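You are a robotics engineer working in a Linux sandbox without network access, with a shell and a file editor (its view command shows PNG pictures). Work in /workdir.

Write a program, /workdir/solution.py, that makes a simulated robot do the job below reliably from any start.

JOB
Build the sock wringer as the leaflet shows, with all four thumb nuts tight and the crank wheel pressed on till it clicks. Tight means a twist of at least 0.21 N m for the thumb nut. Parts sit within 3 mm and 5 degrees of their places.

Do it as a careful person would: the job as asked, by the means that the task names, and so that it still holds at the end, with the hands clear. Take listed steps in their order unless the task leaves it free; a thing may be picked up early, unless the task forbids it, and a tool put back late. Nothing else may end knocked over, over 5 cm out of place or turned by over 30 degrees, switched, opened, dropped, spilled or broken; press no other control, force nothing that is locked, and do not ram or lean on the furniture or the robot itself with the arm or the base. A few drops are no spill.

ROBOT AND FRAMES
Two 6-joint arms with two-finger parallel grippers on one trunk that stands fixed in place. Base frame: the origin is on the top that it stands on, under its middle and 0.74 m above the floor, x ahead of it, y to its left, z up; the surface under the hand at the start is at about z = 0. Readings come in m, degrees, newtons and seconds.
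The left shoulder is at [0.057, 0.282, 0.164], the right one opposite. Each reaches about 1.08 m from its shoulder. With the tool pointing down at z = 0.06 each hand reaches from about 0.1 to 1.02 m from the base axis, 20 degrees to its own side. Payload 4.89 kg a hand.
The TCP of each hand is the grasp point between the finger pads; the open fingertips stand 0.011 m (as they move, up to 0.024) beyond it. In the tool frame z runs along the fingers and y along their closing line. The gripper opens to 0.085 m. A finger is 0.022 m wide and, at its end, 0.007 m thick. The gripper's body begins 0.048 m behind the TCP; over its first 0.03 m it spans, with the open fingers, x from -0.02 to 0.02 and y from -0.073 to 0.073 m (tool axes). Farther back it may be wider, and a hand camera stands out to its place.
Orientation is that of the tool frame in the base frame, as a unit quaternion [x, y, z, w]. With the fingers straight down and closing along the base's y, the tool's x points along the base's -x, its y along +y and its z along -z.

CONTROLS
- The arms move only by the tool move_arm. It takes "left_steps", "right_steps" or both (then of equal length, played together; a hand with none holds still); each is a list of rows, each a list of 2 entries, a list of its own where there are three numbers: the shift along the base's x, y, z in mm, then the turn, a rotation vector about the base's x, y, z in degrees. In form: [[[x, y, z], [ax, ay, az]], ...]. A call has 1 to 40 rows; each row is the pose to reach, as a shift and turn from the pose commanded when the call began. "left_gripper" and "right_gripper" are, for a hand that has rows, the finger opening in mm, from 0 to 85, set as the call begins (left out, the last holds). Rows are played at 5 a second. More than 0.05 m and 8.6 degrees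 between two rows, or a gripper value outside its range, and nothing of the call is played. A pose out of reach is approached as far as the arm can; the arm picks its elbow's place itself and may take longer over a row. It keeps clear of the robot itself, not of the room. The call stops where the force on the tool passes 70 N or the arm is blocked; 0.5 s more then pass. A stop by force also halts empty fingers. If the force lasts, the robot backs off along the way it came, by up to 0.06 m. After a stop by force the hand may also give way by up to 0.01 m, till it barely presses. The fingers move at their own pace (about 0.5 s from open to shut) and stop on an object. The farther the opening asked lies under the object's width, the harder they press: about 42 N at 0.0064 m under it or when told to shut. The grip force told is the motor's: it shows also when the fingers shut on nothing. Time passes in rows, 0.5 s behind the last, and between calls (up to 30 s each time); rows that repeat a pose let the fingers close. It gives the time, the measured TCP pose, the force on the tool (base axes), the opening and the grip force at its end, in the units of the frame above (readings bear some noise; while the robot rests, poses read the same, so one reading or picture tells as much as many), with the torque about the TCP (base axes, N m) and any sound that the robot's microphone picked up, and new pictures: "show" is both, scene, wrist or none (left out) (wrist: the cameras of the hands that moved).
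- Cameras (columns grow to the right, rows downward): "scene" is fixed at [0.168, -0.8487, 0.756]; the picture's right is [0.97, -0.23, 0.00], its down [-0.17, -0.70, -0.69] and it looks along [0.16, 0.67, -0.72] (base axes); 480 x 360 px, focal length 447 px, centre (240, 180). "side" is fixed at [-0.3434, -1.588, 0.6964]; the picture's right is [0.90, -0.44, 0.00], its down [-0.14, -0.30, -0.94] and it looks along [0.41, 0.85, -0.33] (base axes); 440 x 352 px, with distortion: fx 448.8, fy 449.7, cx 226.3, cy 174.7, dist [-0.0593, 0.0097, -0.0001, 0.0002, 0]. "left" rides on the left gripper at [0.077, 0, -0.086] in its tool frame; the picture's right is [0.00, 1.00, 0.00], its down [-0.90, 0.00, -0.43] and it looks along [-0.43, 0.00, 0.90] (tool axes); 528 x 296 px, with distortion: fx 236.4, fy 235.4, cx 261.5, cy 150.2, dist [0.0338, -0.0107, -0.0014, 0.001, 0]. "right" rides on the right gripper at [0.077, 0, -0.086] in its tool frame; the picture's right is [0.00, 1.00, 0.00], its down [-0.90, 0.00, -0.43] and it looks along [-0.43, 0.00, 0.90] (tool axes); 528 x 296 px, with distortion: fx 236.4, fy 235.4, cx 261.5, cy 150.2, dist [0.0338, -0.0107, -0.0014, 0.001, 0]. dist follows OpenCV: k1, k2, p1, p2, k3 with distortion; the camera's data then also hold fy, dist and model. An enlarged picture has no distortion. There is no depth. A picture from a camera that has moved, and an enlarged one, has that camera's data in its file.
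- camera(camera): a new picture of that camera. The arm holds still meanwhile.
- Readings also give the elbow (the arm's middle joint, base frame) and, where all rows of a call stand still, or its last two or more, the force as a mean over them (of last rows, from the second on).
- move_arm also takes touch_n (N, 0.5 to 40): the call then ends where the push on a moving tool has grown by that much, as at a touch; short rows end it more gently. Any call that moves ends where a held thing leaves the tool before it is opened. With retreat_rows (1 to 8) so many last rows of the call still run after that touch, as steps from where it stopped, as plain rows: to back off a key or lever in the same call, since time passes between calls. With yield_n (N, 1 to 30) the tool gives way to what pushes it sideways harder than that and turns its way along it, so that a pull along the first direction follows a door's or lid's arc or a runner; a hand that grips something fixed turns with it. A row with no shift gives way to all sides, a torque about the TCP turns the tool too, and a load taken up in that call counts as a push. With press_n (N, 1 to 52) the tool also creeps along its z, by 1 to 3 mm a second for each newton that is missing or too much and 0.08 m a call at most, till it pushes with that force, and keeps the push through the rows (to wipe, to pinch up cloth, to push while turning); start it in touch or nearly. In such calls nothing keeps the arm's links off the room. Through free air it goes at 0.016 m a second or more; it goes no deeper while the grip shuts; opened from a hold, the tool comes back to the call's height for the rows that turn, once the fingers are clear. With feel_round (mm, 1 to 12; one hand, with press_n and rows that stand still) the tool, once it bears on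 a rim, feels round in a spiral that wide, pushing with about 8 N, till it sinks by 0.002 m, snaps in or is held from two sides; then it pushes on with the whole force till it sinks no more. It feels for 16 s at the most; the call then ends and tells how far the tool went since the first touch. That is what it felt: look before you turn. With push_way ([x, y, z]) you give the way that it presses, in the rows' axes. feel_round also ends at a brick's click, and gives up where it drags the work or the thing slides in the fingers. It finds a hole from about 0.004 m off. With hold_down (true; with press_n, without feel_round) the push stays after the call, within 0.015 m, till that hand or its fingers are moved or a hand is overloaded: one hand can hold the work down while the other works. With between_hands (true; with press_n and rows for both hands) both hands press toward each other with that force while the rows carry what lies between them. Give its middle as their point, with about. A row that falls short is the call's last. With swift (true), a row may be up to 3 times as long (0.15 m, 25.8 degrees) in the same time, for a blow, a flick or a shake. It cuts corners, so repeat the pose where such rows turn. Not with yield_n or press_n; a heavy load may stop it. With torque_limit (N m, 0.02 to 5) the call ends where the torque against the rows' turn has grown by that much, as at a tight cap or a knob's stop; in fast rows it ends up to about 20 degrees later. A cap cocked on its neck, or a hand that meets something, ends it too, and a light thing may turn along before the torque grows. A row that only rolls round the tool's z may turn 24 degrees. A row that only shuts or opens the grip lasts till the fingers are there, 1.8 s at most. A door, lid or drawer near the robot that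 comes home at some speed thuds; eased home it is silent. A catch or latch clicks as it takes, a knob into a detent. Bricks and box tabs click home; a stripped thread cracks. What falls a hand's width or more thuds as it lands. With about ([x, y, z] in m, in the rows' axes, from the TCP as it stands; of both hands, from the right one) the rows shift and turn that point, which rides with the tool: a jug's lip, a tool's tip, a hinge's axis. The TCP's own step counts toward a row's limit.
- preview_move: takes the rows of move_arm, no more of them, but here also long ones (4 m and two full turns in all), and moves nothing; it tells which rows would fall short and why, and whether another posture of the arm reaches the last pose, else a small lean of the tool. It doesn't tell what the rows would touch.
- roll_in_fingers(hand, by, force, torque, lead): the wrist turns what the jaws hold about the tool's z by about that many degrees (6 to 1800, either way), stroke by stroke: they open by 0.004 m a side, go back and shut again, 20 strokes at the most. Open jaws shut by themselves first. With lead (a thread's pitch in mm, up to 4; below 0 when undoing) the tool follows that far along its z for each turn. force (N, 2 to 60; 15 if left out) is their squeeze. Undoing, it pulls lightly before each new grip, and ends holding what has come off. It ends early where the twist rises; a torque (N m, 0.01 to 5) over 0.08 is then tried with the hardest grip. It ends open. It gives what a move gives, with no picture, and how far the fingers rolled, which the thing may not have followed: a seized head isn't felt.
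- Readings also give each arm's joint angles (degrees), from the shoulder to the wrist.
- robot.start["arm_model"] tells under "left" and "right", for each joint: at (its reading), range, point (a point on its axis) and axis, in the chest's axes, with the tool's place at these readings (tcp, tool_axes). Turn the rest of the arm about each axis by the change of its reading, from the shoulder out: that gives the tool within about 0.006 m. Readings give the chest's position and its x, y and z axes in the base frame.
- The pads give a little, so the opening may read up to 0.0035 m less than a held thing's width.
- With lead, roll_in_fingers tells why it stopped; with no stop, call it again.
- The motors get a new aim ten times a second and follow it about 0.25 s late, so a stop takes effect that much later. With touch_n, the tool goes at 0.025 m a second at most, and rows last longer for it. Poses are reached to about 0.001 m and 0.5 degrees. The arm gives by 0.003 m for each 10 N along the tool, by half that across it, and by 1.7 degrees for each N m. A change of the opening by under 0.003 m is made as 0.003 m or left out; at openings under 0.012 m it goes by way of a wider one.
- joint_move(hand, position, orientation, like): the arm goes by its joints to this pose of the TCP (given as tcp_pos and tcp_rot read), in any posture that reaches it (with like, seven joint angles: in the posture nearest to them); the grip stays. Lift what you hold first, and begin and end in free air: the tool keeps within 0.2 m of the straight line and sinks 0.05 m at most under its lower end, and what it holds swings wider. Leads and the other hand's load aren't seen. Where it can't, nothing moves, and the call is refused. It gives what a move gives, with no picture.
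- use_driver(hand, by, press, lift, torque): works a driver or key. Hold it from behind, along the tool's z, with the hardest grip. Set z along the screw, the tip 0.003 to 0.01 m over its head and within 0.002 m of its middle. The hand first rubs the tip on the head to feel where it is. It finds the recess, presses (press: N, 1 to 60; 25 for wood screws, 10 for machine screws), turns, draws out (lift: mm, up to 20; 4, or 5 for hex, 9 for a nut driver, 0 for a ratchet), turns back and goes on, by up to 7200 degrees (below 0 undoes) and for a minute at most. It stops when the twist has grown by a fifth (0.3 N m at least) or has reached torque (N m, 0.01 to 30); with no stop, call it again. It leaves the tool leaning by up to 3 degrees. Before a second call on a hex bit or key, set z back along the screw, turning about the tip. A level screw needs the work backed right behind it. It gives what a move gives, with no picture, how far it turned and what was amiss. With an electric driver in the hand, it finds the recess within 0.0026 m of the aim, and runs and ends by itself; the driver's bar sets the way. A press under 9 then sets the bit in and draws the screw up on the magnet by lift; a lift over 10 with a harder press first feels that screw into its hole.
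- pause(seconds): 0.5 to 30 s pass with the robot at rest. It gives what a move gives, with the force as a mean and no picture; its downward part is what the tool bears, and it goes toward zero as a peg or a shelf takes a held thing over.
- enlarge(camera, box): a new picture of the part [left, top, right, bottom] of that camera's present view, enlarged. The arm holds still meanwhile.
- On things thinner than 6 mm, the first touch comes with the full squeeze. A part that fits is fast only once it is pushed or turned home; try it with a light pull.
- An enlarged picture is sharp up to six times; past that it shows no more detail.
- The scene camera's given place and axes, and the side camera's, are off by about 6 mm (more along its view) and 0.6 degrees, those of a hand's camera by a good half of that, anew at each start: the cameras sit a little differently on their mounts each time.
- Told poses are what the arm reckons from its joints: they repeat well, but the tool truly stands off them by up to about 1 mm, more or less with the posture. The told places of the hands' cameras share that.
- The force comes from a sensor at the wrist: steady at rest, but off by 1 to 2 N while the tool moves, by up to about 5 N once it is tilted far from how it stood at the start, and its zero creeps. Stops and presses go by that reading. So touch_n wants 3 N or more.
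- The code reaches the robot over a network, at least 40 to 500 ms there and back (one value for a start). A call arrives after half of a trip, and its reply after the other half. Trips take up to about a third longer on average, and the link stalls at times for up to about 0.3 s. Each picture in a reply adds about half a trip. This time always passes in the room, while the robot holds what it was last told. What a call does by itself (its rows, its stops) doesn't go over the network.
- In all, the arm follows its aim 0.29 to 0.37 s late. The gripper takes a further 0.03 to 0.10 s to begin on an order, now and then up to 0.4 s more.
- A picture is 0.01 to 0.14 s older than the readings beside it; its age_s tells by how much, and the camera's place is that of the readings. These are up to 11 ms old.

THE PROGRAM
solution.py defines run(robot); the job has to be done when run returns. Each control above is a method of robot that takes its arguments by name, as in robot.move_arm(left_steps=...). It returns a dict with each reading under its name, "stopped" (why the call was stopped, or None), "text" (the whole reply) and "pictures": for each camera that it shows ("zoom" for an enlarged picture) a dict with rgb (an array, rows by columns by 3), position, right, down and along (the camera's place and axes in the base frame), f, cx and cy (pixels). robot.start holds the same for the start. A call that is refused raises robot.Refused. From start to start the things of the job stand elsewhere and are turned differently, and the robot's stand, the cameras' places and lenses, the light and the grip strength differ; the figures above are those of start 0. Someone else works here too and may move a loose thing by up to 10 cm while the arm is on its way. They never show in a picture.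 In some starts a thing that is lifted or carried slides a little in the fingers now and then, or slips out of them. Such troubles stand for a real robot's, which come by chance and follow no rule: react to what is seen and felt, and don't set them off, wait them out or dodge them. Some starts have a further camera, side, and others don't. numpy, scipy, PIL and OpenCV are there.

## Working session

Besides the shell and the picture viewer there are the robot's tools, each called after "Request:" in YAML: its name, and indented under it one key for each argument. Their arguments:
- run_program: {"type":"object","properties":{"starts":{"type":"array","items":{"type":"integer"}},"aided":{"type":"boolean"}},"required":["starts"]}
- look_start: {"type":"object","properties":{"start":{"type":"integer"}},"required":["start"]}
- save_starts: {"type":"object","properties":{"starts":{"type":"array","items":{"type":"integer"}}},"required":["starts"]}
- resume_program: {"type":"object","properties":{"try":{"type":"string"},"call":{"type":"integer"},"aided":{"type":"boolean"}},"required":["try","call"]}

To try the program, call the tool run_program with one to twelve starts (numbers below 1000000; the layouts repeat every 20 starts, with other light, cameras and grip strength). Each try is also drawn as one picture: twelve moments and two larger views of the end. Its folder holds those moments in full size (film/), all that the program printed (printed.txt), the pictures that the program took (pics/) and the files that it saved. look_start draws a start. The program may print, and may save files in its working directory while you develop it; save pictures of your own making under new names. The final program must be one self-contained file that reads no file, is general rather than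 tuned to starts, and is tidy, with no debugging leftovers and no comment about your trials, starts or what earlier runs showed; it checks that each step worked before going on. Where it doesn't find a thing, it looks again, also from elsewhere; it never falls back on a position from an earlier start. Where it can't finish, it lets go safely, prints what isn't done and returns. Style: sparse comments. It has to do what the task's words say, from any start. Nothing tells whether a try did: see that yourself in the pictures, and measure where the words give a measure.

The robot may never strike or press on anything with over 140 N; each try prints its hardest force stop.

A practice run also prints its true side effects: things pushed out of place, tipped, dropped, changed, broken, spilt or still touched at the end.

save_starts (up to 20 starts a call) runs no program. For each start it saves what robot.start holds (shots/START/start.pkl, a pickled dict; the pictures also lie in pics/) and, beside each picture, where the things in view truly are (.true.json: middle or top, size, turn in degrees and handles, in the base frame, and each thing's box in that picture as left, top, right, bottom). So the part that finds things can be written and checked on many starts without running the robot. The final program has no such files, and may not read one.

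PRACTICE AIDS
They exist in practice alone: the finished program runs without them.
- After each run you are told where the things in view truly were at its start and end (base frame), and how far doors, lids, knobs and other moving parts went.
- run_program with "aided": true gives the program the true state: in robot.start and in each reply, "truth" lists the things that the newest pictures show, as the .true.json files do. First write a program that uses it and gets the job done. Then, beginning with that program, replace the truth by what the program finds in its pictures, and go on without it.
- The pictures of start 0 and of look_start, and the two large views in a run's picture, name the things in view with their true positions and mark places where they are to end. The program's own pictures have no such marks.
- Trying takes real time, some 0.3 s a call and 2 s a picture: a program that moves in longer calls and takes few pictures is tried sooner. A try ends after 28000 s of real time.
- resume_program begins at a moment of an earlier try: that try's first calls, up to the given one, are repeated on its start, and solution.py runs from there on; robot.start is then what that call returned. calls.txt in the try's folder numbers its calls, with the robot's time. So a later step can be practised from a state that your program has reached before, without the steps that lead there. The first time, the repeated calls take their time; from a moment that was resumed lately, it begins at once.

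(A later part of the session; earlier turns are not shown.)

```bash
cd /workdir; cat src/g_bench.py
```

```text
# ---------------------------------------------------------------- the table and what lies on it

TABLE = np.array([(-0.1, -0.7), (0.62, 0.7)])
TABLE_TOP = np.column_stack([TABLE, (0.005, 0.04)])
FAR_SIDE = np.array([(0.5, -0.3), (0.75, 0.3)])
STATIONS = [(0.42, -0.4), (0.33, -0.1), (0.42, 0.22), (0.19, 0.17)]
FURTHER = [(0.16, 0.0), (0.19, -0.25), (0.3, 0.5), (0.25, -0.55), (0.45, 0.02)]


def believed(fitted, name):
    if name in FIXTURES:
        return fitted.support > 0.3 and fitted.score > 0.62
    return fitted.support > 0.42 and fitted.score > 0.8


class Bench:
    """What is known of the things on the table, and the looking that keeps it true."""

    def __init__(self, robot):
        readings, self.sounds = dict(robot.start), set()
        self.arms = {name: Arm(robot, name, readings, self.sounds) for name in ("right", "left")}
        self.arms["right"].other, self.arms["left"].other = self.arms["left"], self.arms["right"]
        self.things = []

    def named(self, name):
        return [t for t in self.things if t.name == name]

    @property
    def base(self):
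        return self.named("base")[0]

    def others(self, *without):
        return [(t.shape, t.pose) for t in self.things if t not in without]

    def ground(self, x, y, inset=0.0):
        spots, boards = np.stack([x, y, 0 * x], -1), [t for t in self.things if t.name in BOARDS]
        within = [(np.abs(apply(inv(t.pose), spots)) < t.shape.high - inset)[..., :2].all(-1) for t in boards]
        return BOARD * MM * np.any(within, 0)

    def missing(self):
        return [name for name, kind in KINDS.items() if len(self.named(name)) < kind.count]

    def travel(self, arm, T, opening=None, then=()):
        """Takes a hand to a pose, with the other arm clear of that and of the poses that come then."""
        goal, other = arm.joints(T), arm.other
        if goal is None:
            raise Blocked("a pose is out of reach")
        obstacles, speed = Obstacles([t for t in self.things if t is not arm.held]), 0.7 if arm.held else 1.0
        needed = [arm.links(q) for q in map(arm.joints, [T, *then]) if q is not None]
        stands = [other.angles] + ([] if other.held or other.engaged else PARKS)
        stands = [(i, q) for i, q in enumerate(stands) if all(clear_of_arm(links, other.links(q)) for links in needed)]
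        here = arm.joints(arm.pose)
        here, now = arm.angles if here is None else here, other.links(other.angles)
        # The other arm stays, or steps aside at once, or only after this one has drawn back.
        for tries, wait, (moves, stand) in itertools.product((0, 80), (here, PARKS[0]), stands):
            if wait is not here and not moves:
                continue
            legs = [(arm, here, wait, now, opening)] * (wait is not here)
            legs += [(other, other.angles, stand, arm.links(wait), None)] * (moves > 0)
            legs += [(arm, wait, goal, other.links(stand), opening)]
            paths = list(itertools.takewhile(bool, (route(*leg, obstacles, tries) for leg in legs)))
            if len(paths) == len(legs):
                for (mover, *_, width), path in zip(legs, paths):
                    mover.follow(path, width, speed)
                return
        raise Blocked("no clear way was found")

    def park(self, arm):
        if not any(np.abs(arm.angles - park).max() < 3 for park in PARKS):
            self.travel(arm, arm.tool(PARKS[0]))

    def hover(self, arm, eye, sight=-EZ):
        """Brings a hand's camera to a place from where it has a free view along `sight`."""
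        R = aligning(-EZ, sight) @ turn(EY, 12) @ DOWN
        self.park(arm.other)
        self.travel(arm, moved(R, eye - apply(R, arm.camera[:3, 3])), 0.085)

    def lookers(self, y):
        """The arms whose cameras are not dazzled, the one on this side first."""
        arms = sorted(self.arms.values(), key=lambda arm: -arm.side * y)
        return [arm for arm in arms if not arm.dazzled] or arms

    def look_round(self, box):
        """Views of a box from several sides, all by one hand."""
        middle = box.mean(0)
        for arm in self.lookers(middle[1]):
            views = []
            for offset in np.array([(-0.13, 0, 0.33), (-0.02, 0.13, 0.33), (0.09, 0, 0.34), (-0.02, -0.13, 0.33)]):
                with suppress(Blocked):
                    self.hover(arm, middle + offset, -offset)
                    views.append(arm.look(list(itertools.product(*box.T)), 1.9))
            if len(views) > 1:
                return views
        raise Blocked("no hand gets a view")

    def overviews(self, stations, z=0.45, ahead=0.45, density=1.55):
        """Wide views from high over the stations, or from as near to them as a hand gets."""
        views = []
        for station in stations:
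            for arm in self.lookers(station[1]):
                out = station - arm.shoulder[:2]
                x, y = arm.shoulder[:2] + out * min(1.0, 0.6 / np.linalg.norm(out))
                with suppress(Blocked):
                    self.hover(arm, (x, y, z))
                    view = arm.look([(x + a * z, y + b * z, 0) for a in (-0.33, ahead) for b in (-0.93, 0.93)], density)
                    arm.dazzled = bool((view.rgb.min(-1) > 245).mean() > 0.35)
                    if arm.other.dazzled or not arm.dazzled:
                        views.append(view)
                        break
        return views

    def find(self, names, views, region=TABLE):
        """Adds the things of these kinds that the views show and that are not yet known."""
        for name in [name for name in names if region is FAR_SIDE or name != "leaflet"]:
            count = KINDS[name].count - len(self.named(name))
            ground = (lambda x, y: 0.0) if name in FIXTURES else self.ground
            for found in detect(name, views, region, ground, self.others(), count) if count else ():
                if believed(found, name):
                    self.things.append(Thing(name, self.settled(name, found, views, self.others())))

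    def sort_boards(self, views):
        """The two boards differ only a little in length, so both ways to name them are weighed."""
        boards = [t for t in self.things if t.name in BOARDS]
        options = [[(name, refine(KINDS[name], t.pose, views, self.others(*boards))) for name, t in zip(names, boards)]
                   for names in (BOARDS, BOARDS[::-1])]
        for thing, (name, fitted) in zip(boards, max(options, key=lambda option: sum(f.support for _, f in option))):
            thing.name, thing.pose = name, fitted.pose

    def find_anyhow(self, views, box):
        """Adds the missing parts that lie within a box, at whatever height and slant."""
        for name in [name for name in self.missing() if name not in FIXTURES]:
            while views and name in self.missing():
                found = locate(KINDS[name], views, box, self.others())
                if not believed(found, name) or found.support < 0.5:
                    break
                if name in FACES and found.pose[2, 2] < 0:
                    found.pose = found.pose @ OVER  # only a close look tells which side is up
                self.things.append(Thing(name, self.settled(name, found, views, self.others())))

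    def settled(self, name, fitted, views, others):
        """A fitted pose, kept above the ground, and laid flat on it if the views bear that out as well."""
        shape, T = SHAPES[name], fitted.pose
        views = showing(views, T, shape)
        if self.on_stud(name, T):
            return shift(*T[:3, 3])
        if name in FIXTURES or not views:
            return T
        sight = sum(unit(v.eye - T[:3, 3]) for v in views)
        if KINDS[name].round and abs(T[2, 2]) < 0.7:
            up = unit(EZ - T[2, 2] * T[:3, 2])
        else:
            k = np.argmax(np.abs(T[2, :3]))
            up = T[:3, k] * np.sign(T[2, k])
        flat = resting(shape, aligning(up, EZ) @ T, *T[:2, 3], self.ground(*T[:2, 3]))
        sunk = flat[2, 3] - T[2, 3]
        if angle(up, EZ) < 15 and sunk > -0.012:
            flat = fit(shape, moved(flat, sight * (1, 1, 0) * sunk / sight[2]), views, others, (2, 1.2, 0.7, 0.5), FLAT)
            if flat.support > 0.85 * fitted.support or angle(up, EZ) < 2.5 and abs(sunk) < 2 * MM:
                T = flat.pose
        x, y, z = apply(T, shape.cloud).T
        return levelled(name, moved(T, sight / sight[2] * max(0.0, (self.ground(x, y, 0.004) - z).max())))

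    def calibrate(self, arm):
        arm.go(placed(arm.pose, (*arm.pose[:2, 3], max(0.38, arm.pose[2, 3]))), 0.085)
        for park in PARKS:
            if arm.calibrate():
                return
            with suppress(Blocked):
                self.travel(arm, arm.tool(park))
        raise Failure(f"the {arm.name} camera does not show the fingers")

    def survey(self):
        for arm in self.arms.values():
            self.calibrate(arm)
        for station in ((0.5, -0.05), (0.45, -0.15), (0.52, 0.05)):
            self.things = []
            self.find(["leaflet"], self.overviews([station], 0.55, 1, 0.5), FAR_SIDE)
            views = self.overviews(STATIONS)
            self.find(FIXTURES, views)
            self.sort_boards(views)
            self.find(self.missing(), views)
            self.find_anyhow([v for v in views if v.eye[1] < 0], np.minimum(TABLE_TOP, (1, 0.05, 1)))
            self.find_anyhow([v for v in views if v.eye[1] > 0], np.maximum(TABLE_TOP, (-1, 0, 0)))
            self.search(self.missing(), FURTHER)
            if self.named("base") and self.named("leaflet"):
                return
        raise Failure("the base and the leaflet were not found")

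    def search(self, names, stations):
        """Looks from one station after another till no thing of these kinds is missing."""
        for station in stations:
            if set(names) & set(self.missing()):
                views = self.overviews([station])
                self.update(views)
                self.find_anyhow(views, TABLE_TOP)

    def examine(self, point):
        """Looks at a spot from several sides and finds all that lies there anew."""
        box = point * (1, 1, 0) + [(-0.12, -0.12, 0), (0.12, 0.12, 0.16)]
        views = self.look_round(box)
        if np.linalg.norm(point[:2] - self.base.pose[:2, 3]) < 0.15:
            self.sight_base(views)
        self.update(views)
        self.find_anyhow(views, box)

    def update(self, views):
        """Forgets the loose things that the views show to be gone, and finds them anew."""
        for thing in [t for t in self.things if t.loose and not any(t is arm.held for arm in self.arms.values())]:
            kind, others = KINDS[thing.name], self.others(thing)
            clear = [v for v in views if self.in_sight(thing, v)]
            if clear:
                fitted = refine(kind, thing.pose, clear, others)
                if fitted.support < 0.6:
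                    fitted = refine(kind, thing.pose, clear, others, thorough=True)
                if not believed(fitted, thing.name):
                    self.things.remove(thing)
                elif judge(kind.shape, thing.pose, clear, others).support < 0.8 * fitted.support:
                    thing.pose = self.settled(thing.name, fitted, clear, others)
        self.find([name for name in self.missing() if name not in FIXTURES], views)

    def in_sight(self, thing, view):
        faces = view.faces(thing.shape, thing.pose)
        seen = view.inside(view.project(faces)) & view.unhidden(faces, self.others(thing))
        return len(faces) > 0 and seen.mean() > 0.8 and angle(view.eye - thing.pose[:3, 3], EZ) < 50

    def inspect(self, part, views):
        """Fits a loose part to close views. Tells whether it is still there."""
        kind, others = KINDS[part.name], self.others(part)
        fitted = refine(kind, part.pose, views, others, thorough=True)
        if fitted.support < 0.7:
            box = part.pose[:3, 3] + np.array([[-0.025], [0.025]])
            fitted = max(fitted, locate(kind, views, box, others), key=lambda f: f.score)
        if part.name in FACES:
            fitted = refine(kind, faced(part.name, fitted.pose, views, others), views, others)
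        T = self.settled(part.name, fitted, views, others)
        # The newest view is the one that the hand goes in from, so it has the last word.
        last = max((fit(kind.shape, T, views[-1:], others, (4, 2.5, 1.5, 1, 0.6)[first:], stiffness((spread, spread, 0.03), 0.03))
                    for first, spread in ((2, 1), (0, 3))), key=lambda f: f.support)
        # Glare can hide a part's colour, so clear edges alone will do.
        there = any(f.support > 0.55 or believed(rate(kind, f, views[-1:], others), part.name)
                    for f in (last, judge(kind.shape, fitted.pose, views[-1:], others)))
        if there:
            part.pose = placed(T, last.pose[:3, 3]) if last.support > 0.42 else T
        return there

    def move_base(self, T):
        self.base.pose = T
        for thing in self.things:
            if thing.seat is not None:
                thing.pose = T @ thing.seat

    def over_base(self, part):
        return (np.abs(apply(inv(self.base.pose), part.pose[:3, 3])) < self.base.shape.high + 0.005)[:2].all()

    def on_stud(self, name, T):
        """Whether this is a nut that sits on a stud. Its thread may have caught, so it must not be lifted."""
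        if name != "nut" or not self.named("base"):
            return False
        x, y, z = np.abs(apply(inv(self.base.pose), T[:3, 3])) / MM
        return np.hypot(x - STUD_X, y - STUD_Y) < 7 and abs(z - STUD_TOP) < 10

    def stack(self):
        """The base with the parts that have no play on it as one shape, and all else."""
        members = [t for t in self.things if t.seat is not None and t.name in ("block", "plate", "bridge")]
        group = Group([(self.base.shape, np.eye(4))] + [(t.shape, t.seat) for t in members])
        return group, self.others(self.base, *members)

    def sight_base(self, views):
        """Trims the base's pose by the views, or finds that it has been pushed a little."""
        (shape, others), start = self.stack(), moved(self.base.pose, -self.base.pose[2, 3] * EZ)
        fitted = fit(shape, start, views, others, (2.5, 1.5, 1, 0.7, 0.5), stiffness((0.9, 0.9, 0.3), (0.05, 0.05, 0.3)))
        if fitted.support < 0.6:
            pushed = fit(shape, start, views, others, (7, 5, 3, 2, 1.2, 0.7, 0.5), FLAT)
            fitted = pushed if pushed.support > fitted.support + 0.12 else fitted
        if fitted.support < 0.33:
            raise Failure("the base is not where it was")
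        self.move_base(placed(turn(EZ, heading(fitted.pose[:3, 0])), fitted.pose[:3, 3]))

    def find_base(self, view):
        """Finds the base again, with what is on it, near where it stood."""
        old, shape = self.base.pose, self.stack()[0]
        region = old[:2, 3] + np.array([[-0.13], [0.13]])
        hints = sorted(search(KINDS["base"], view, region, lambda x, y: 0.0, ()), key=lambda hint: -hint[0])
        starts = [T if T[:3, 0] @ old[:3, 0] > 0 else T @ turn(EZ, 180) for _, T in hints[:6]]
        fits = [fit(shape, T, [view], (), (8, 5, 3, 1.5, 1, 0.6), FLAT) for T in [moved(old, -old[2, 3] * EZ), *starts]]
        best = max(fits, key=lambda f: f.support)
        if best.support > 0.3:
            self.move_base(best.pose)

    def look_over(self, point):
        return self.overviews([np.clip(point[:2], (0.14, -0.58), (0.47, 0.58))])

    def spots(self, part):
        """Free, flat places to put a part down on, the best first."""
        grid = np.array([(x, y, 0.004) for x in np.arange(0.16, 0.47, 0.02) for y in np.arange(-0.4, 0.5, 0.02)])
        room = np.full(len(grid), 0.13)
        for thing in self.things:
            if thing.name in BOARDS:
                own = np.abs(apply(inv(thing.pose), grid)[:, :2]) - thing.shape.high[:2]
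                edge = np.abs(own.max(1)) if thing.name == "parts board" else own.max(1)
                room[edge < part.shape.reach + 0.006] = 0
            elif thing is not part:
                low = apply(thing.pose, thing.shape.cloud[::3])
                room = np.minimum(room, cKDTree(low[:, :2]).query(grid[:, :2])[0] - 0.04 * (thing.name == "leaflet"))
        merit = room - 0.06 * np.linalg.norm(grid[:, :2] - (0.3, part.pose[1, 3] / 2), axis=1)
        spots = []
        for i in np.argsort(-merit):
            if room[i] > part.shape.reach + 0.01 and all(np.linalg.norm(grid[i] - s) > 0.12 for s in spots):
                spots.append(grid[i])
        return spots[:3]
```

```bash
cd /workdir; cat src/h_job.py
```

```text
# ---------------------------------------------------------------- the job

def seats(places, z, R=np.eye(4)):
    return [placed(R, np.array([x, y, z]) * MM) for x, y in places]


def crank_seat(outward):
    """The crank's place, handle down, on the shaft end that points this way."""
    return frame(np.cross(outward, -EZ), outward, (113 * outward + 83 * EZ) * MM)


ENDS = [(-STUD_X, 0), (STUD_X, 0)]
STUDS = [(-STUD_X, -STUD_Y), (STUD_X, STUD_Y), (-STUD_X, STUD_Y), (STUD_X, -STUD_Y)]
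ACROSS, ALONG = turn(EZ, 90), turn(EY, 90)
STEPS = [("drip tray", "tray", seats([(0, 0)], 21)),
         ("lower blocks", "block", seats(ENDS, 34.5, ACROSS)),
         ("lower roller", "lower roller", seats([(0, 0)], 46, ALONG)),
         ("upper blocks", "block", seats(ENDS, 71.5, ACROSS)),
         ("drive roller", "drive roller", seats([(0, 0)], 83, ALONG)),
         ("keeper plates", "plate", seats(ENDS, 95, ACROSS)),
         ("springs", "spring", seats(STUDS, 108)),
         ("top bridge", "bridge", seats([(0, 0)], 121)),
         ("thumb nuts", "nut", seats(STUDS, 133.5)),
         ("crank wheel", "crank", [crank_seat(EX), crank_seat(-EX)])]
# Parts that no stud guides: how high over its seat each gets a last look, and how far it may be off (mm).
UNGUIDED = {"tray": (9, 2.0), "lower roller": (28, 1.2), "drive roller": (28, 1.2)}
THREADED = ("block", "plate", "spring", "bridge")
# How a part may be put down on its way to standing upright; from a slant it tips the rest of the way.
STANCES = {"block": [turn(axis, degrees) for axis in (EX, EY) for degrees in (90, -90)],
           "plate": [turn(EX, 90)], "spring": [turn(EY, 90)], "tray": [turn(EY, 65)], "bridge": [turn(EX, 65)],
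           "nut": [turn(EY, degrees) @ turn(EZ, spin) for degrees in (105, 60) for spin in range(0, 360, 30)],
           "crank": [turn(EY, degrees) @ turn(EZ, spin) for degrees in (50, 70) for spin in range(0, 360, 45)]}
LEANS = {"lower roller": 40, "drive roller": 40, "nut": 31, "crank": 62}
SQUEEZE = {"tray": 3, "spring": 5.5}
NUT_TORQUE, PLAY = 0.3, 2.5 * MM


def density(part):
    """Pixels to the millimetre for a close view; a finer one would show the nut's knurls and no rim."""
    return 3.0 if part.name == "nut" else float(np.clip(0.16 / part.shape.reach, 2.4, 6))


class Job(Bench):
    """Takes the parts one by one and fits them."""

    spot, pressed_on = np.array([0.35, 0, 0]), False

    def vacant(self, name, places):
        seated = [t for t in self.things if t.seat is not None]
        if name == "crank":
            shafts = [t.seat[:3, 2] for t in seated if t.name == "drive roller"]
            places = [seat for seat in places if all(seat[:3, 2] @ shaft > 0 for shaft in shafts)]
        return [seat for seat in places if all(distance(seat, t.seat) > 0.005 for t in seated)]

    @property
    def clicked(self):
        return any("click" in sound or "snap" in sound for sound in self.sounds)

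    def undone(self):
        return [step for step in STEPS if self.vacant(*step[1:])] + [("crank's click", None, [])] * (not self.pressed_on)

    # -------------------------------------------------------- choosing

    def goals(self, name, places):
        options = [(seat, 0.0) for seat in self.vacant(name, places)]
        if name == "drive roller":
            ways = [places[0], places[0] @ turn(EY, 180)]
            efforts = [min(20.0, self.crank_effort(seat[:3, 2])) for seat in ways]
            options = [(seat, effort - min(efforts)) for seat, effort in zip(ways, efforts)]
        goals = []
        for seat, cost in options:
            way, rise, lean = -EZ, ABOVE - apply(seat, SHAPES[name].cloud)[:, 2].min(), LEANS.get(name, 16)
            if name == "crank":
                way, rise = -(self.base.pose @ seat)[:3, 2], 0.03
            goals += [Target(self.base.pose @ seat @ same, way, rise, seat @ same, cost, lean) for same in likenesses(name)]
        return goals

    def crank_effort(self, outward):
        """How hard it will be to press the crank onto the finished wringer from this side."""
        things = [t for t in self.things if not t.loose]
        things += [Thing(name, self.base.pose @ seat) for _, name, places in STEPS[:-1] for seat in places]
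        seat = crank_seat(outward)
        crank = Thing("crank", self.base.pose @ seat)
        planner, target = Planner(self.arms.values(), crank, things, []), Target(crank.pose, -crank.pose[:3, 2], 0.03, seat)
        usable = [g for g in grasps("crank") if tilt(g.pose) < 62 and tilt(crank.pose @ g.pose) < 47]
        efforts = [planner.putting(arm, crank.pose @ g.pose, g.width, target)[0] + tilt(g.pose) / 30
                   + 3 * (arm is not self.lookers(-1)[0]) for arm in self.arms.values() for g in usable[::2]]
        return planner.pressing()[0] + min(efforts)

    def stagings(self, part, stances, upright):
        """Targets on free spots, from where the part is taken anew."""
        targets = []
        for (rank, spot), stance in itertools.product(enumerate(self.spots(part)), stances):
            no_gain = angle(stance[2, :3], part.pose[2, :3]) < 25
            if upright or not no_gain or np.linalg.norm(spot - part.pose[:3, 3]) > 0.05:
                for yaw in range(0, 360, 30):
                    ground = self.ground(*spot[:2])
                    T = resting(part.shape, turn(EZ, yaw) @ stance, *spot[:2], ground)
                    cost = 2.5 + 0.15 * rank + 3 * no_gain * part.setbacks.count("moved")
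                    target = Target(T, -EZ, 0.05, cost=cost, onward=upright * (1 if no_gain else 0.3))
                    if part.name in FACES and abs(T[2, 2]) < 0.9:
                        target.landing, target.lean = resting(part.shape, turn(EZ, yaw), *spot[:2], ground), 62
                        target.pose = moved(T, 0.75 * (T[2, 3] - ground) * T[:3, 2] * (1, 1, 0))
                    targets.append(target)
        return targets

    def choose(self, parts, goals):
        """The part that is easiest to bring to one of the goals, with its first move."""
        name, options = parts[0].name, []
        planners = [Planner(self.arms.values(), part, self.things, goals) for part in parts]
        if self.on_stud(name, parts[0].pose):
            below = [replace(goal, lean=1) for goal in goals if distance(goal.pose, parts[0].pose) < 0.025]
            return parts[0], planners[0].transfer(parts[0].pose, below)
        uprights = [ALONG] if "roller" in name else [same for same in likenesses(name) if same[0, 0] > 0.99]
        for stances in (None, uprights, STANCES.get(name, []), [OVER] * (name in FACES)):
            for planner in planners:
                targets = goals if stances is None else self.stagings(planner.part, stances, stances is uprights)
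                options.append((planner.part, planner.transfer(planner.part.pose, targets)))
            options = [option for option in options if option[1]]
            if any(stances is not None or move.cost < 3.5 for _, move in options):
                break
        return min(options, key=lambda option: option[1].cost, default=(None, None))

    # -------------------------------------------------------- taking

    def approach(self, part, move, goals):
        """Brings a hand over a part and makes sure of its pose. Gives the move that suits it then."""
        arm, views = move.arm, []
        self.park(arm.other)
        grasp = part.pose @ move.grasp.pose
        over = placed(aligning(grasp[:3, 2], -EZ) @ grasp, grasp[:3, 3] + max(0.13, move.lift + 0.03) * EZ)
        for T in sorted([over @ shift(y=side * 0.08) for side in (1, -1)], key=lambda T: distance(T, arm.pose)):
            if not views:
                with suppress(Blocked):
                    self.travel(arm, T, move.opening, [grasp])
                    views.append(arm.look(part.corners(0.008), density(part)))
        for _ in range(4):
            grasp = part.pose @ move.grasp.pose
            self.travel(arm, grasp @ shift(z=-HOVER), move.opening, [grasp])
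            if self.over_base(part):
                self.sight_base([arm.look(self.base.corners(0.005), 2.4)])
            views.append(arm.look(part.corners(0.008), density(part)))
            if not self.inspect(part, views):
                self.things.remove(part)
                arm.failed.append(grasp)
                raise Failure(f"the {part.name} is not where it was")
            for _ in range(10):
                _, move = self.choose([part], goals)
                if move is None or move.arm is not arm:
                    return None
                grasp = part.pose @ move.grasp.pose
                if twist(grasp, arm.pose) > 40 or arm.reaches(grasp):
                    break
                arm.failed.append(grasp)
            if distance(grasp @ shift(z=-HOVER), arm.pose) < 0.03 and twist(grasp, arm.pose) < 16:
                return move
        return None

    def take(self, part, move):
        arm, grasp, width = move.arm, part.pose @ move.grasp.pose, move.grasp.width
        arm.failed.append(grasp)
        arm.go(grasp @ shift(z=-HOVER), move.opening)
        arm.align(grasp @ shift(z=-0.045))
        if arm.probe(0.045 * grasp[:3, 2], 7, 4 * MM):
            if distance(arm.pose, grasp) > 2 * MM:
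                arm.withdraw(move.opening, 0.08)
                raise Failure(f"the hand met something on its way to the {part.name}")
            arm.go(arm.pose @ shift(z=-0.7 * MM))
        arm.grip(width - SQUEEZE.get(part.name, 8) * MM)
        if abs(arm.opening - width + MM) > 3.5 * MM:
            arm.withdraw(move.opening)
            raise Failure(f"the {part.name} was not gripped")
        arm.failed.pop()
        arm.held, arm.hold, arm.taken = part, inv(arm.pose) @ part.pose, (arm.aim, move)

    def lift(self, move):
        arm, lifted = move.arm, moved(move.arm.aim, LIFT * EZ)
        if move.lift <= LIFT and not self.over_base(arm.held):
            arm.follow([lifted, lifted @ shift(z=-0.045)], speed=0.4)
        elif arm.probe(move.lift * EZ, 12, 3 * MM):
            raise Failure(f"the {arm.held.name} is stuck")

    def check_hold(self, arm):
        """Measures how the part sits in the fingers, for it may have slid."""
        part, tool = arm.held, arm.pose
        view = arm.look(part.corners(0.01), 1.5 * density(part))
        if not arm.holding:
            raise Failure(f"the {part.name} slipped out of the fingers")
        best = fit(part.shape, part.pose, [view], (), (1.2, 0.7, 0.5), stiffness((0.3, 0.3, 0.15), (0.2, 0.5, 0.2), tool))
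        least = best.support + 0.1
        for down, degrees in itertools.product((0, 0.004, 0.008), (0, -7, 7)):
            start = nudged(part.pose, np.r_[-down * EZ, np.radians(degrees) * tool[:3, 1]])
            slid = fit(part.shape, start, [view], prior=stiffness((1.5, 0.3, 4), (0.3, 6, 0.3), tool))
            if slid.support > least:
                best, least = slid, slid.support
        if best.support < 0.15 or distance(best.pose, part.pose) > 0.008 or twist(best.pose, part.pose) > 12:
            raise Failure(f"the {part.name} has slid too far in the fingers")
        part.pose, arm.hold = best.pose, inv(tool) @ best.pose

    # -------------------------------------------------------- putting

    def aim_at(self, arm, target, short):
        """Measures the hold and the base, and lines the part up `short` metres before its target."""
        self.check_hold(arm)
        if target.final:
            self.sight_base([arm.look(self.base.corners(0.005), 2.4)])
            target.pose = self.base.pose @ target.seat
        arm.align(moved(target.pose @ inv(arm.hold), -short * target.way))

    @staticmethod
    def left_to_go(arm, target):
        return float((target.pose - arm.held.pose)[:3, 3] @ target.way)

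    def put(self, move):
        """Carries the held part to its target and lets go of it there."""
        arm, part, target = move.arm, move.arm.held, move.target
        seat_it = {"nut": self.perch, "crank": self.slip_on}.get(part.name, self.thread)
        if part.name in UNGUIDED or not target.final:
            seat_it = self.lay
        T = target.pose @ inv(arm.hold)
        self.travel(arm, moved(T, -target.rise * target.way), then=[T])
        for _ in range(3):
            self.aim_at(arm, target, target.rise)
            if seat_it(move):
                break
            arm.go(moved(arm.aim, (self.left_to_go(arm, target) - target.rise) * target.way), speed=0.3)
        else:
            raise Failure(f"the {part.name} did not go into its place")
        arm.failed, arm.other.failed = [], []
        if self.on_stud(part.name, part.pose):
            part.pose = shift(*part.pose[:3, 3])
            return self.tighten(move) if tilt(arm.pose) < 4 else arm.withdraw(move.release)
        arm.withdraw(move.release)
        part.pose, part.seat = levelled(part.name, target.pose if target.landing is None else target.landing), target.seat
        if not target.final:
            part.setbacks.append("moved")
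        else:
            view = arm.look(part.corners(0.02), density(part))
            if part.name in UNGUIDED:
                self.sight_base([view])
            self.verify(part, [view])

    def lay(self, move):
        arm, target = move.arm, move.target
        short = UNGUIDED[arm.held.name][0] * MM if target.final else 0.008
        if not arm.probe((self.left_to_go(arm, target) - short) * target.way, 10, 4 * MM):
            if target.final:
                self.aim_at(arm, target, short)
            arm.probe((short + 0.003) * target.way, 4)
        return self.left_to_go(arm, target) < (2 if target.final else 5) * MM

    def thread(self, move):
        """Lowers a part over its studs, feeling round wherever it catches."""
        arm, target = move.arm, move.target
        for yaw in (0, 0, 0, 0.7, -1.4):
            if yaw:
                arm.go(placed(turn(EZ, yaw) @ arm.aim, arm.aim[:3, 3] + MM * EZ))
            arm.probe((self.left_to_go(arm, target) - (move.drop or -0.003)) * target.way, 5, 3 * MM)
            if self.left_to_go(arm, target) > move.drop + 2.5 * MM:
                on_tips = apply(arm.held.pose, arm.held.shape.cloud)[:, 2].min() > (LEDGE + 4) * MM
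                arm.press(target.way, 7, feel_round=4 if on_tips else 2)
            if self.left_to_go(arm, target) <= move.drop + 2.5 * MM:
                return True
        return False

    def perch(self, move):
        """Sets a nut over the tip of its stud, down to the thread."""
        arm, target = move.arm, move.target
        arm.probe((self.left_to_go(arm, target) - 0.002) * target.way, 4, 1.5 * MM)
        arm.press(target.way, 5, feel_round=3)
        return 3.5 * MM < self.left_to_go(arm, target) < 7.5 * MM and self.on_stud("nut", arm.held.pose)

    def tighten(self, move):
        """Turns a nut down its stud till it is tight. One that jams on the way is undone again."""
        arm, target, part, wide = move.arm, move.target, move.arm.held, move.grasp.width + 2 * MM
        left, axis = self.left_to_go(arm, target), part.pose[:2, 3]
        for _ in range(6):
            degrees, tight = arm.roll(1800, NUT_TORQUE)
            left -= degrees / 360 * MM
            if tight or arm.opening < wide:
                break
            upright = aligning(part.pose[:3, 2], EZ) @ part.pose
            arm.align(placed(upright, (*axis, target.pose[2, 3] + max(left, 0))) @ inv(arm.hold))
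        if tight and left > 2.5 * MM:
            for _ in range(4):
                if arm.opening > wide:
                    arm.roll(-1800, 1.5 * NUT_TORQUE)
        arm.withdraw(move.release)
        if not tight or left > 2.5 * MM:
            raise Failure("the nut did not run down its thread")
        part.pose, part.seat = self.base.pose @ target.seat, target.seat

    def slip_on(self, move):
        """Slides the crank onto the shaft as far as it goes freely."""
        arm, target = move.arm, move.target
        self.sounds.clear()
        for _ in range(3):
            arm.probe((self.left_to_go(arm, target) + 0.004) * target.way, 6, 1.5 * MM)
            if self.left_to_go(arm, target) < 3 * MM:
                return True
            arm.press(target.way, 8, feel_round=4)
        return False

    def steady(self, arm, T):
        """Takes hold of the wringer by the bridge's handle."""
        self.travel(arm, T @ shift(z=-0.06), 0.03, [T])
        arm.engaged = True
        if arm.probe(0.06 * T[:3, 2], 8, 4 * MM) and distance(arm.pose, T) > 0.005:
            raise Failure("the hand met something on its way to the bridge")
        arm.grip(0)

    def press_crank(self):
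        """Presses on the wheel's face till it clicks, while the other hand holds the wringer."""
        crank = self.named("crank")[0]
        self.spot = crank.pose[:3, 3]
        _, arm, press, grasp, hold = Planner(self.arms.values(), crank, self.things, []).pressing()
        if arm is None:
            raise Failure("no way to press the crank was found")
        way = -crank.pose[:3, 2]
        self.steady(arm.other, hold)
        self.travel(arm, moved(press, -0.01 * way) @ shift(z=-0.06), PRESS_OPENING, [press])
        arm.engaged = True
        if arm.probe(0.06 * press[:3, 2], 8, 4 * MM):
            raise Failure("the hand met something on its way to the crank")
        if not arm.probe(0.022 * way, 6):
            self.things.remove(crank)
            raise Failure("the crank is off its shaft")
        arm.press(way, 30)
        for force in (45, 52, 52, 52):
            if not self.clicked and distance(arm.pose, press) < 0.018:
                arm.press(way, force)
        slid = (arm.pose - press)[:3, 3] * (1, 1, 0)
        self.move_base(moved(self.base.pose, slid - PLAY * way))
        arm.go(moved(arm.aim, -0.024 * way), speed=0.15)
        arm.align(moved(press, slid - 0.01 * way))
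        if not self.clicked:
            raise Failure("the crank did not click")
        self.centre_roller(arm, moved(grasp, slid), way)
        self.pressed_on = True
        arm.other.withdraw(0.03, 0.06)

    def centre_roller(self, arm, grasp, way):
        """The press has pushed the drive roller to the end of its play: draws it back by the wheel."""
        arm.grip(0.068)
        if arm.probe((grasp - arm.aim)[:3, 3], 6, 3 * MM) and distance(arm.pose, grasp) > 3 * MM:
            raise Failure("the hand met something on its way to the crank's rim")
        arm.grip(0.05)
        arm.go(arm.pose)
        middle, left = moved(arm.pose, -PLAY * way), PLAY
        for _ in range(3):
            if left > 0.8 * MM:
                arm.probe(-left * way, 8, 0.6 * MM)
                left = (arm.pose - middle)[:3, 3] @ way
        arm.withdraw(0.068)
        if left > 1.8 * MM:
            raise Failure("the drive roller did not slide back")

    def verify(self, part, views):
        """Checks that a part sits in its seat; if not, it counts as loose again."""
        others = self.others(part)
        fitted = refine(KINDS[part.name], part.pose, views, others, thorough=True)
        off = np.abs((fitted.pose - part.pose)[:3, 3] @ self.base.pose[:3, :3]) / MM
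        lean = 90 - abs(90 - angle(fitted.pose[:3, 2], part.pose[:3, 2]))
        slack = 1 + 0.3 * part.setbacks.count("seat")
        if part.name in UNGUIDED:
            wrong = off[0] > UNGUIDED[part.name][1] * slack or off[1] > 2.5 or off[2] > 3 or lean > 2 * slack
        else:
            wrong = off.max() > (12 if part.name == "crank" else 5) * slack
        if wrong and fitted.support > max(0.55, judge(part.shape, part.pose, views, others).support + 0.08):
            part.pose, part.seat = levelled(part.name, fitted.pose), None
            part.setbacks.append("seat")
        elif part.name == "tray" and faced("tray", fitted.pose, views, others)[2, 2] < 0:
            part.pose, part.seat = part.pose @ OVER, None

    # -------------------------------------------------------- setbacks

    def put_back(self, arm):
        """Empties a hand: what it still holds goes back to where it was taken."""
        part, (origin, move) = arm.held, arm.taken
        if arm.holding and self.on_stud(part.name, part.pose):
            return arm.withdraw(move.opening, 0.07)
        with suppress(Failure):
            if arm.holding and np.linalg.norm((arm.pose - origin)[:2, 3]) > 0.002:
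                self.travel(arm, moved(origin, max(move.lift, 0.04) * EZ))
        with suppress(Failure):
            if arm.holding:
                arm.probe((origin[2, 3] - arm.aim[2, 3] - 0.003) * EZ, 5, 3 * MM)
        if not arm.holding:
            self.things.remove(part)
        self.spot = part.pose[:3, 3]
        arm.withdraw(move.opening, 0.07)

    def free_hands(self):
        for arm in self.arms.values():
            with suppress(Failure):
                if arm.engaged:
                    arm.withdraw(max(arm.opening, 0.03), 0.06)
        for arm in self.arms.values():
            with suppress(Failure):
                if arm.held:
                    self.put_back(arm)

    def recover(self):
        """Empties the hands, then looks over the wringer and the spot where something went wrong."""
        self.free_hands()
        for view in self.look_over(self.base.pose[:3, 3]):
            self.find_base(view)
        with suppress(Failure):
            self.examine(self.spot)
        if self.missing():
            self.update(self.look_over(self.spot))

    def hunt(self, name):
        """Looks for a part all over the table, and then more closely on the wringer and the boards."""
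        self.search([name], STATIONS)
        places = [apply(t.pose, (x, 0, 0)) for t in self.things for x in (0.07, -0.07) if t is self.base or t.name in BOARDS]
        for point in sorted(places, key=lambda point: np.linalg.norm(point - self.spot)):
            with suppress(Failure):
                if name in self.missing():
                    self.examine(point)
        self.search([name], FURTHER)

    def adopt(self, name, places):
        """A part that has slid down its studs by itself counts as fitted."""
        for part, goal in itertools.product(self.named(name), self.goals(name, places)):
            if part.loose and distance(part.pose, goal.pose) < 3.5 * MM and twist(part.pose, goal.pose) < 12:
                part.pose, part.seat = goal.pose, goal.seat
                return True
        return False

    def advance(self, name, places):
        """Takes one part a move further."""
        if name in self.missing():
            self.hunt(name)
        if name in THREADED and self.adopt(name, places):
            return
        parts, goals = [t for t in self.named(name) if t.loose], self.goals(name, places)
        if not parts:
            raise Stop(f"no {name} was found")
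        parts = [t for t in parts if self.on_stud(name, t.pose)] or [t for t in parts if self.over_base(t)] or parts
        part, move = self.choose(parts, goals)
        self.spot = (part or parts[0]).pose[:3, 3]
        if move is None:
            raise Failure(f"no way to take the {name} was found")
        arm = move.arm
        try:
            move = self.approach(part, move, goals)
            if move:
                self.take(part, move)
                if self.on_stud(name, part.pose):
                    return self.tighten(move)
                self.lift(move)
                self.put(move)
        except Blocked:
            part.setbacks.append(arm)
            raise

    def build(self):
        self.survey()
        tries = collections.Counter()
        while self.undone():
            title, name, places = self.undone()[0]
            tries[title] += 1
            if tries[title] > 8 + 5 * len(places):
                raise Stop(f"the {title} could not be fitted")
            try:
                self.advance(name, places) if name else self.press_crank()
            except Failure as trouble:
                print(f"Setback with the {title}: {trouble}.")
                self.recover()

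    def finish(self):
        self.free_hands()
        for arm in self.arms.values():
            with suppress(Failure):
                self.park(arm)


def run(robot):
    job = Job(robot)
    try:
        job.build()
        print("The wringer is built: four nuts are tight and the crank has clicked.")
    except (Failure, Stop) as trouble:
        print(f"Stopped: {trouble}. Not done: {', '.join(step[0] for step in job.undone())}.")
    job.finish()
```

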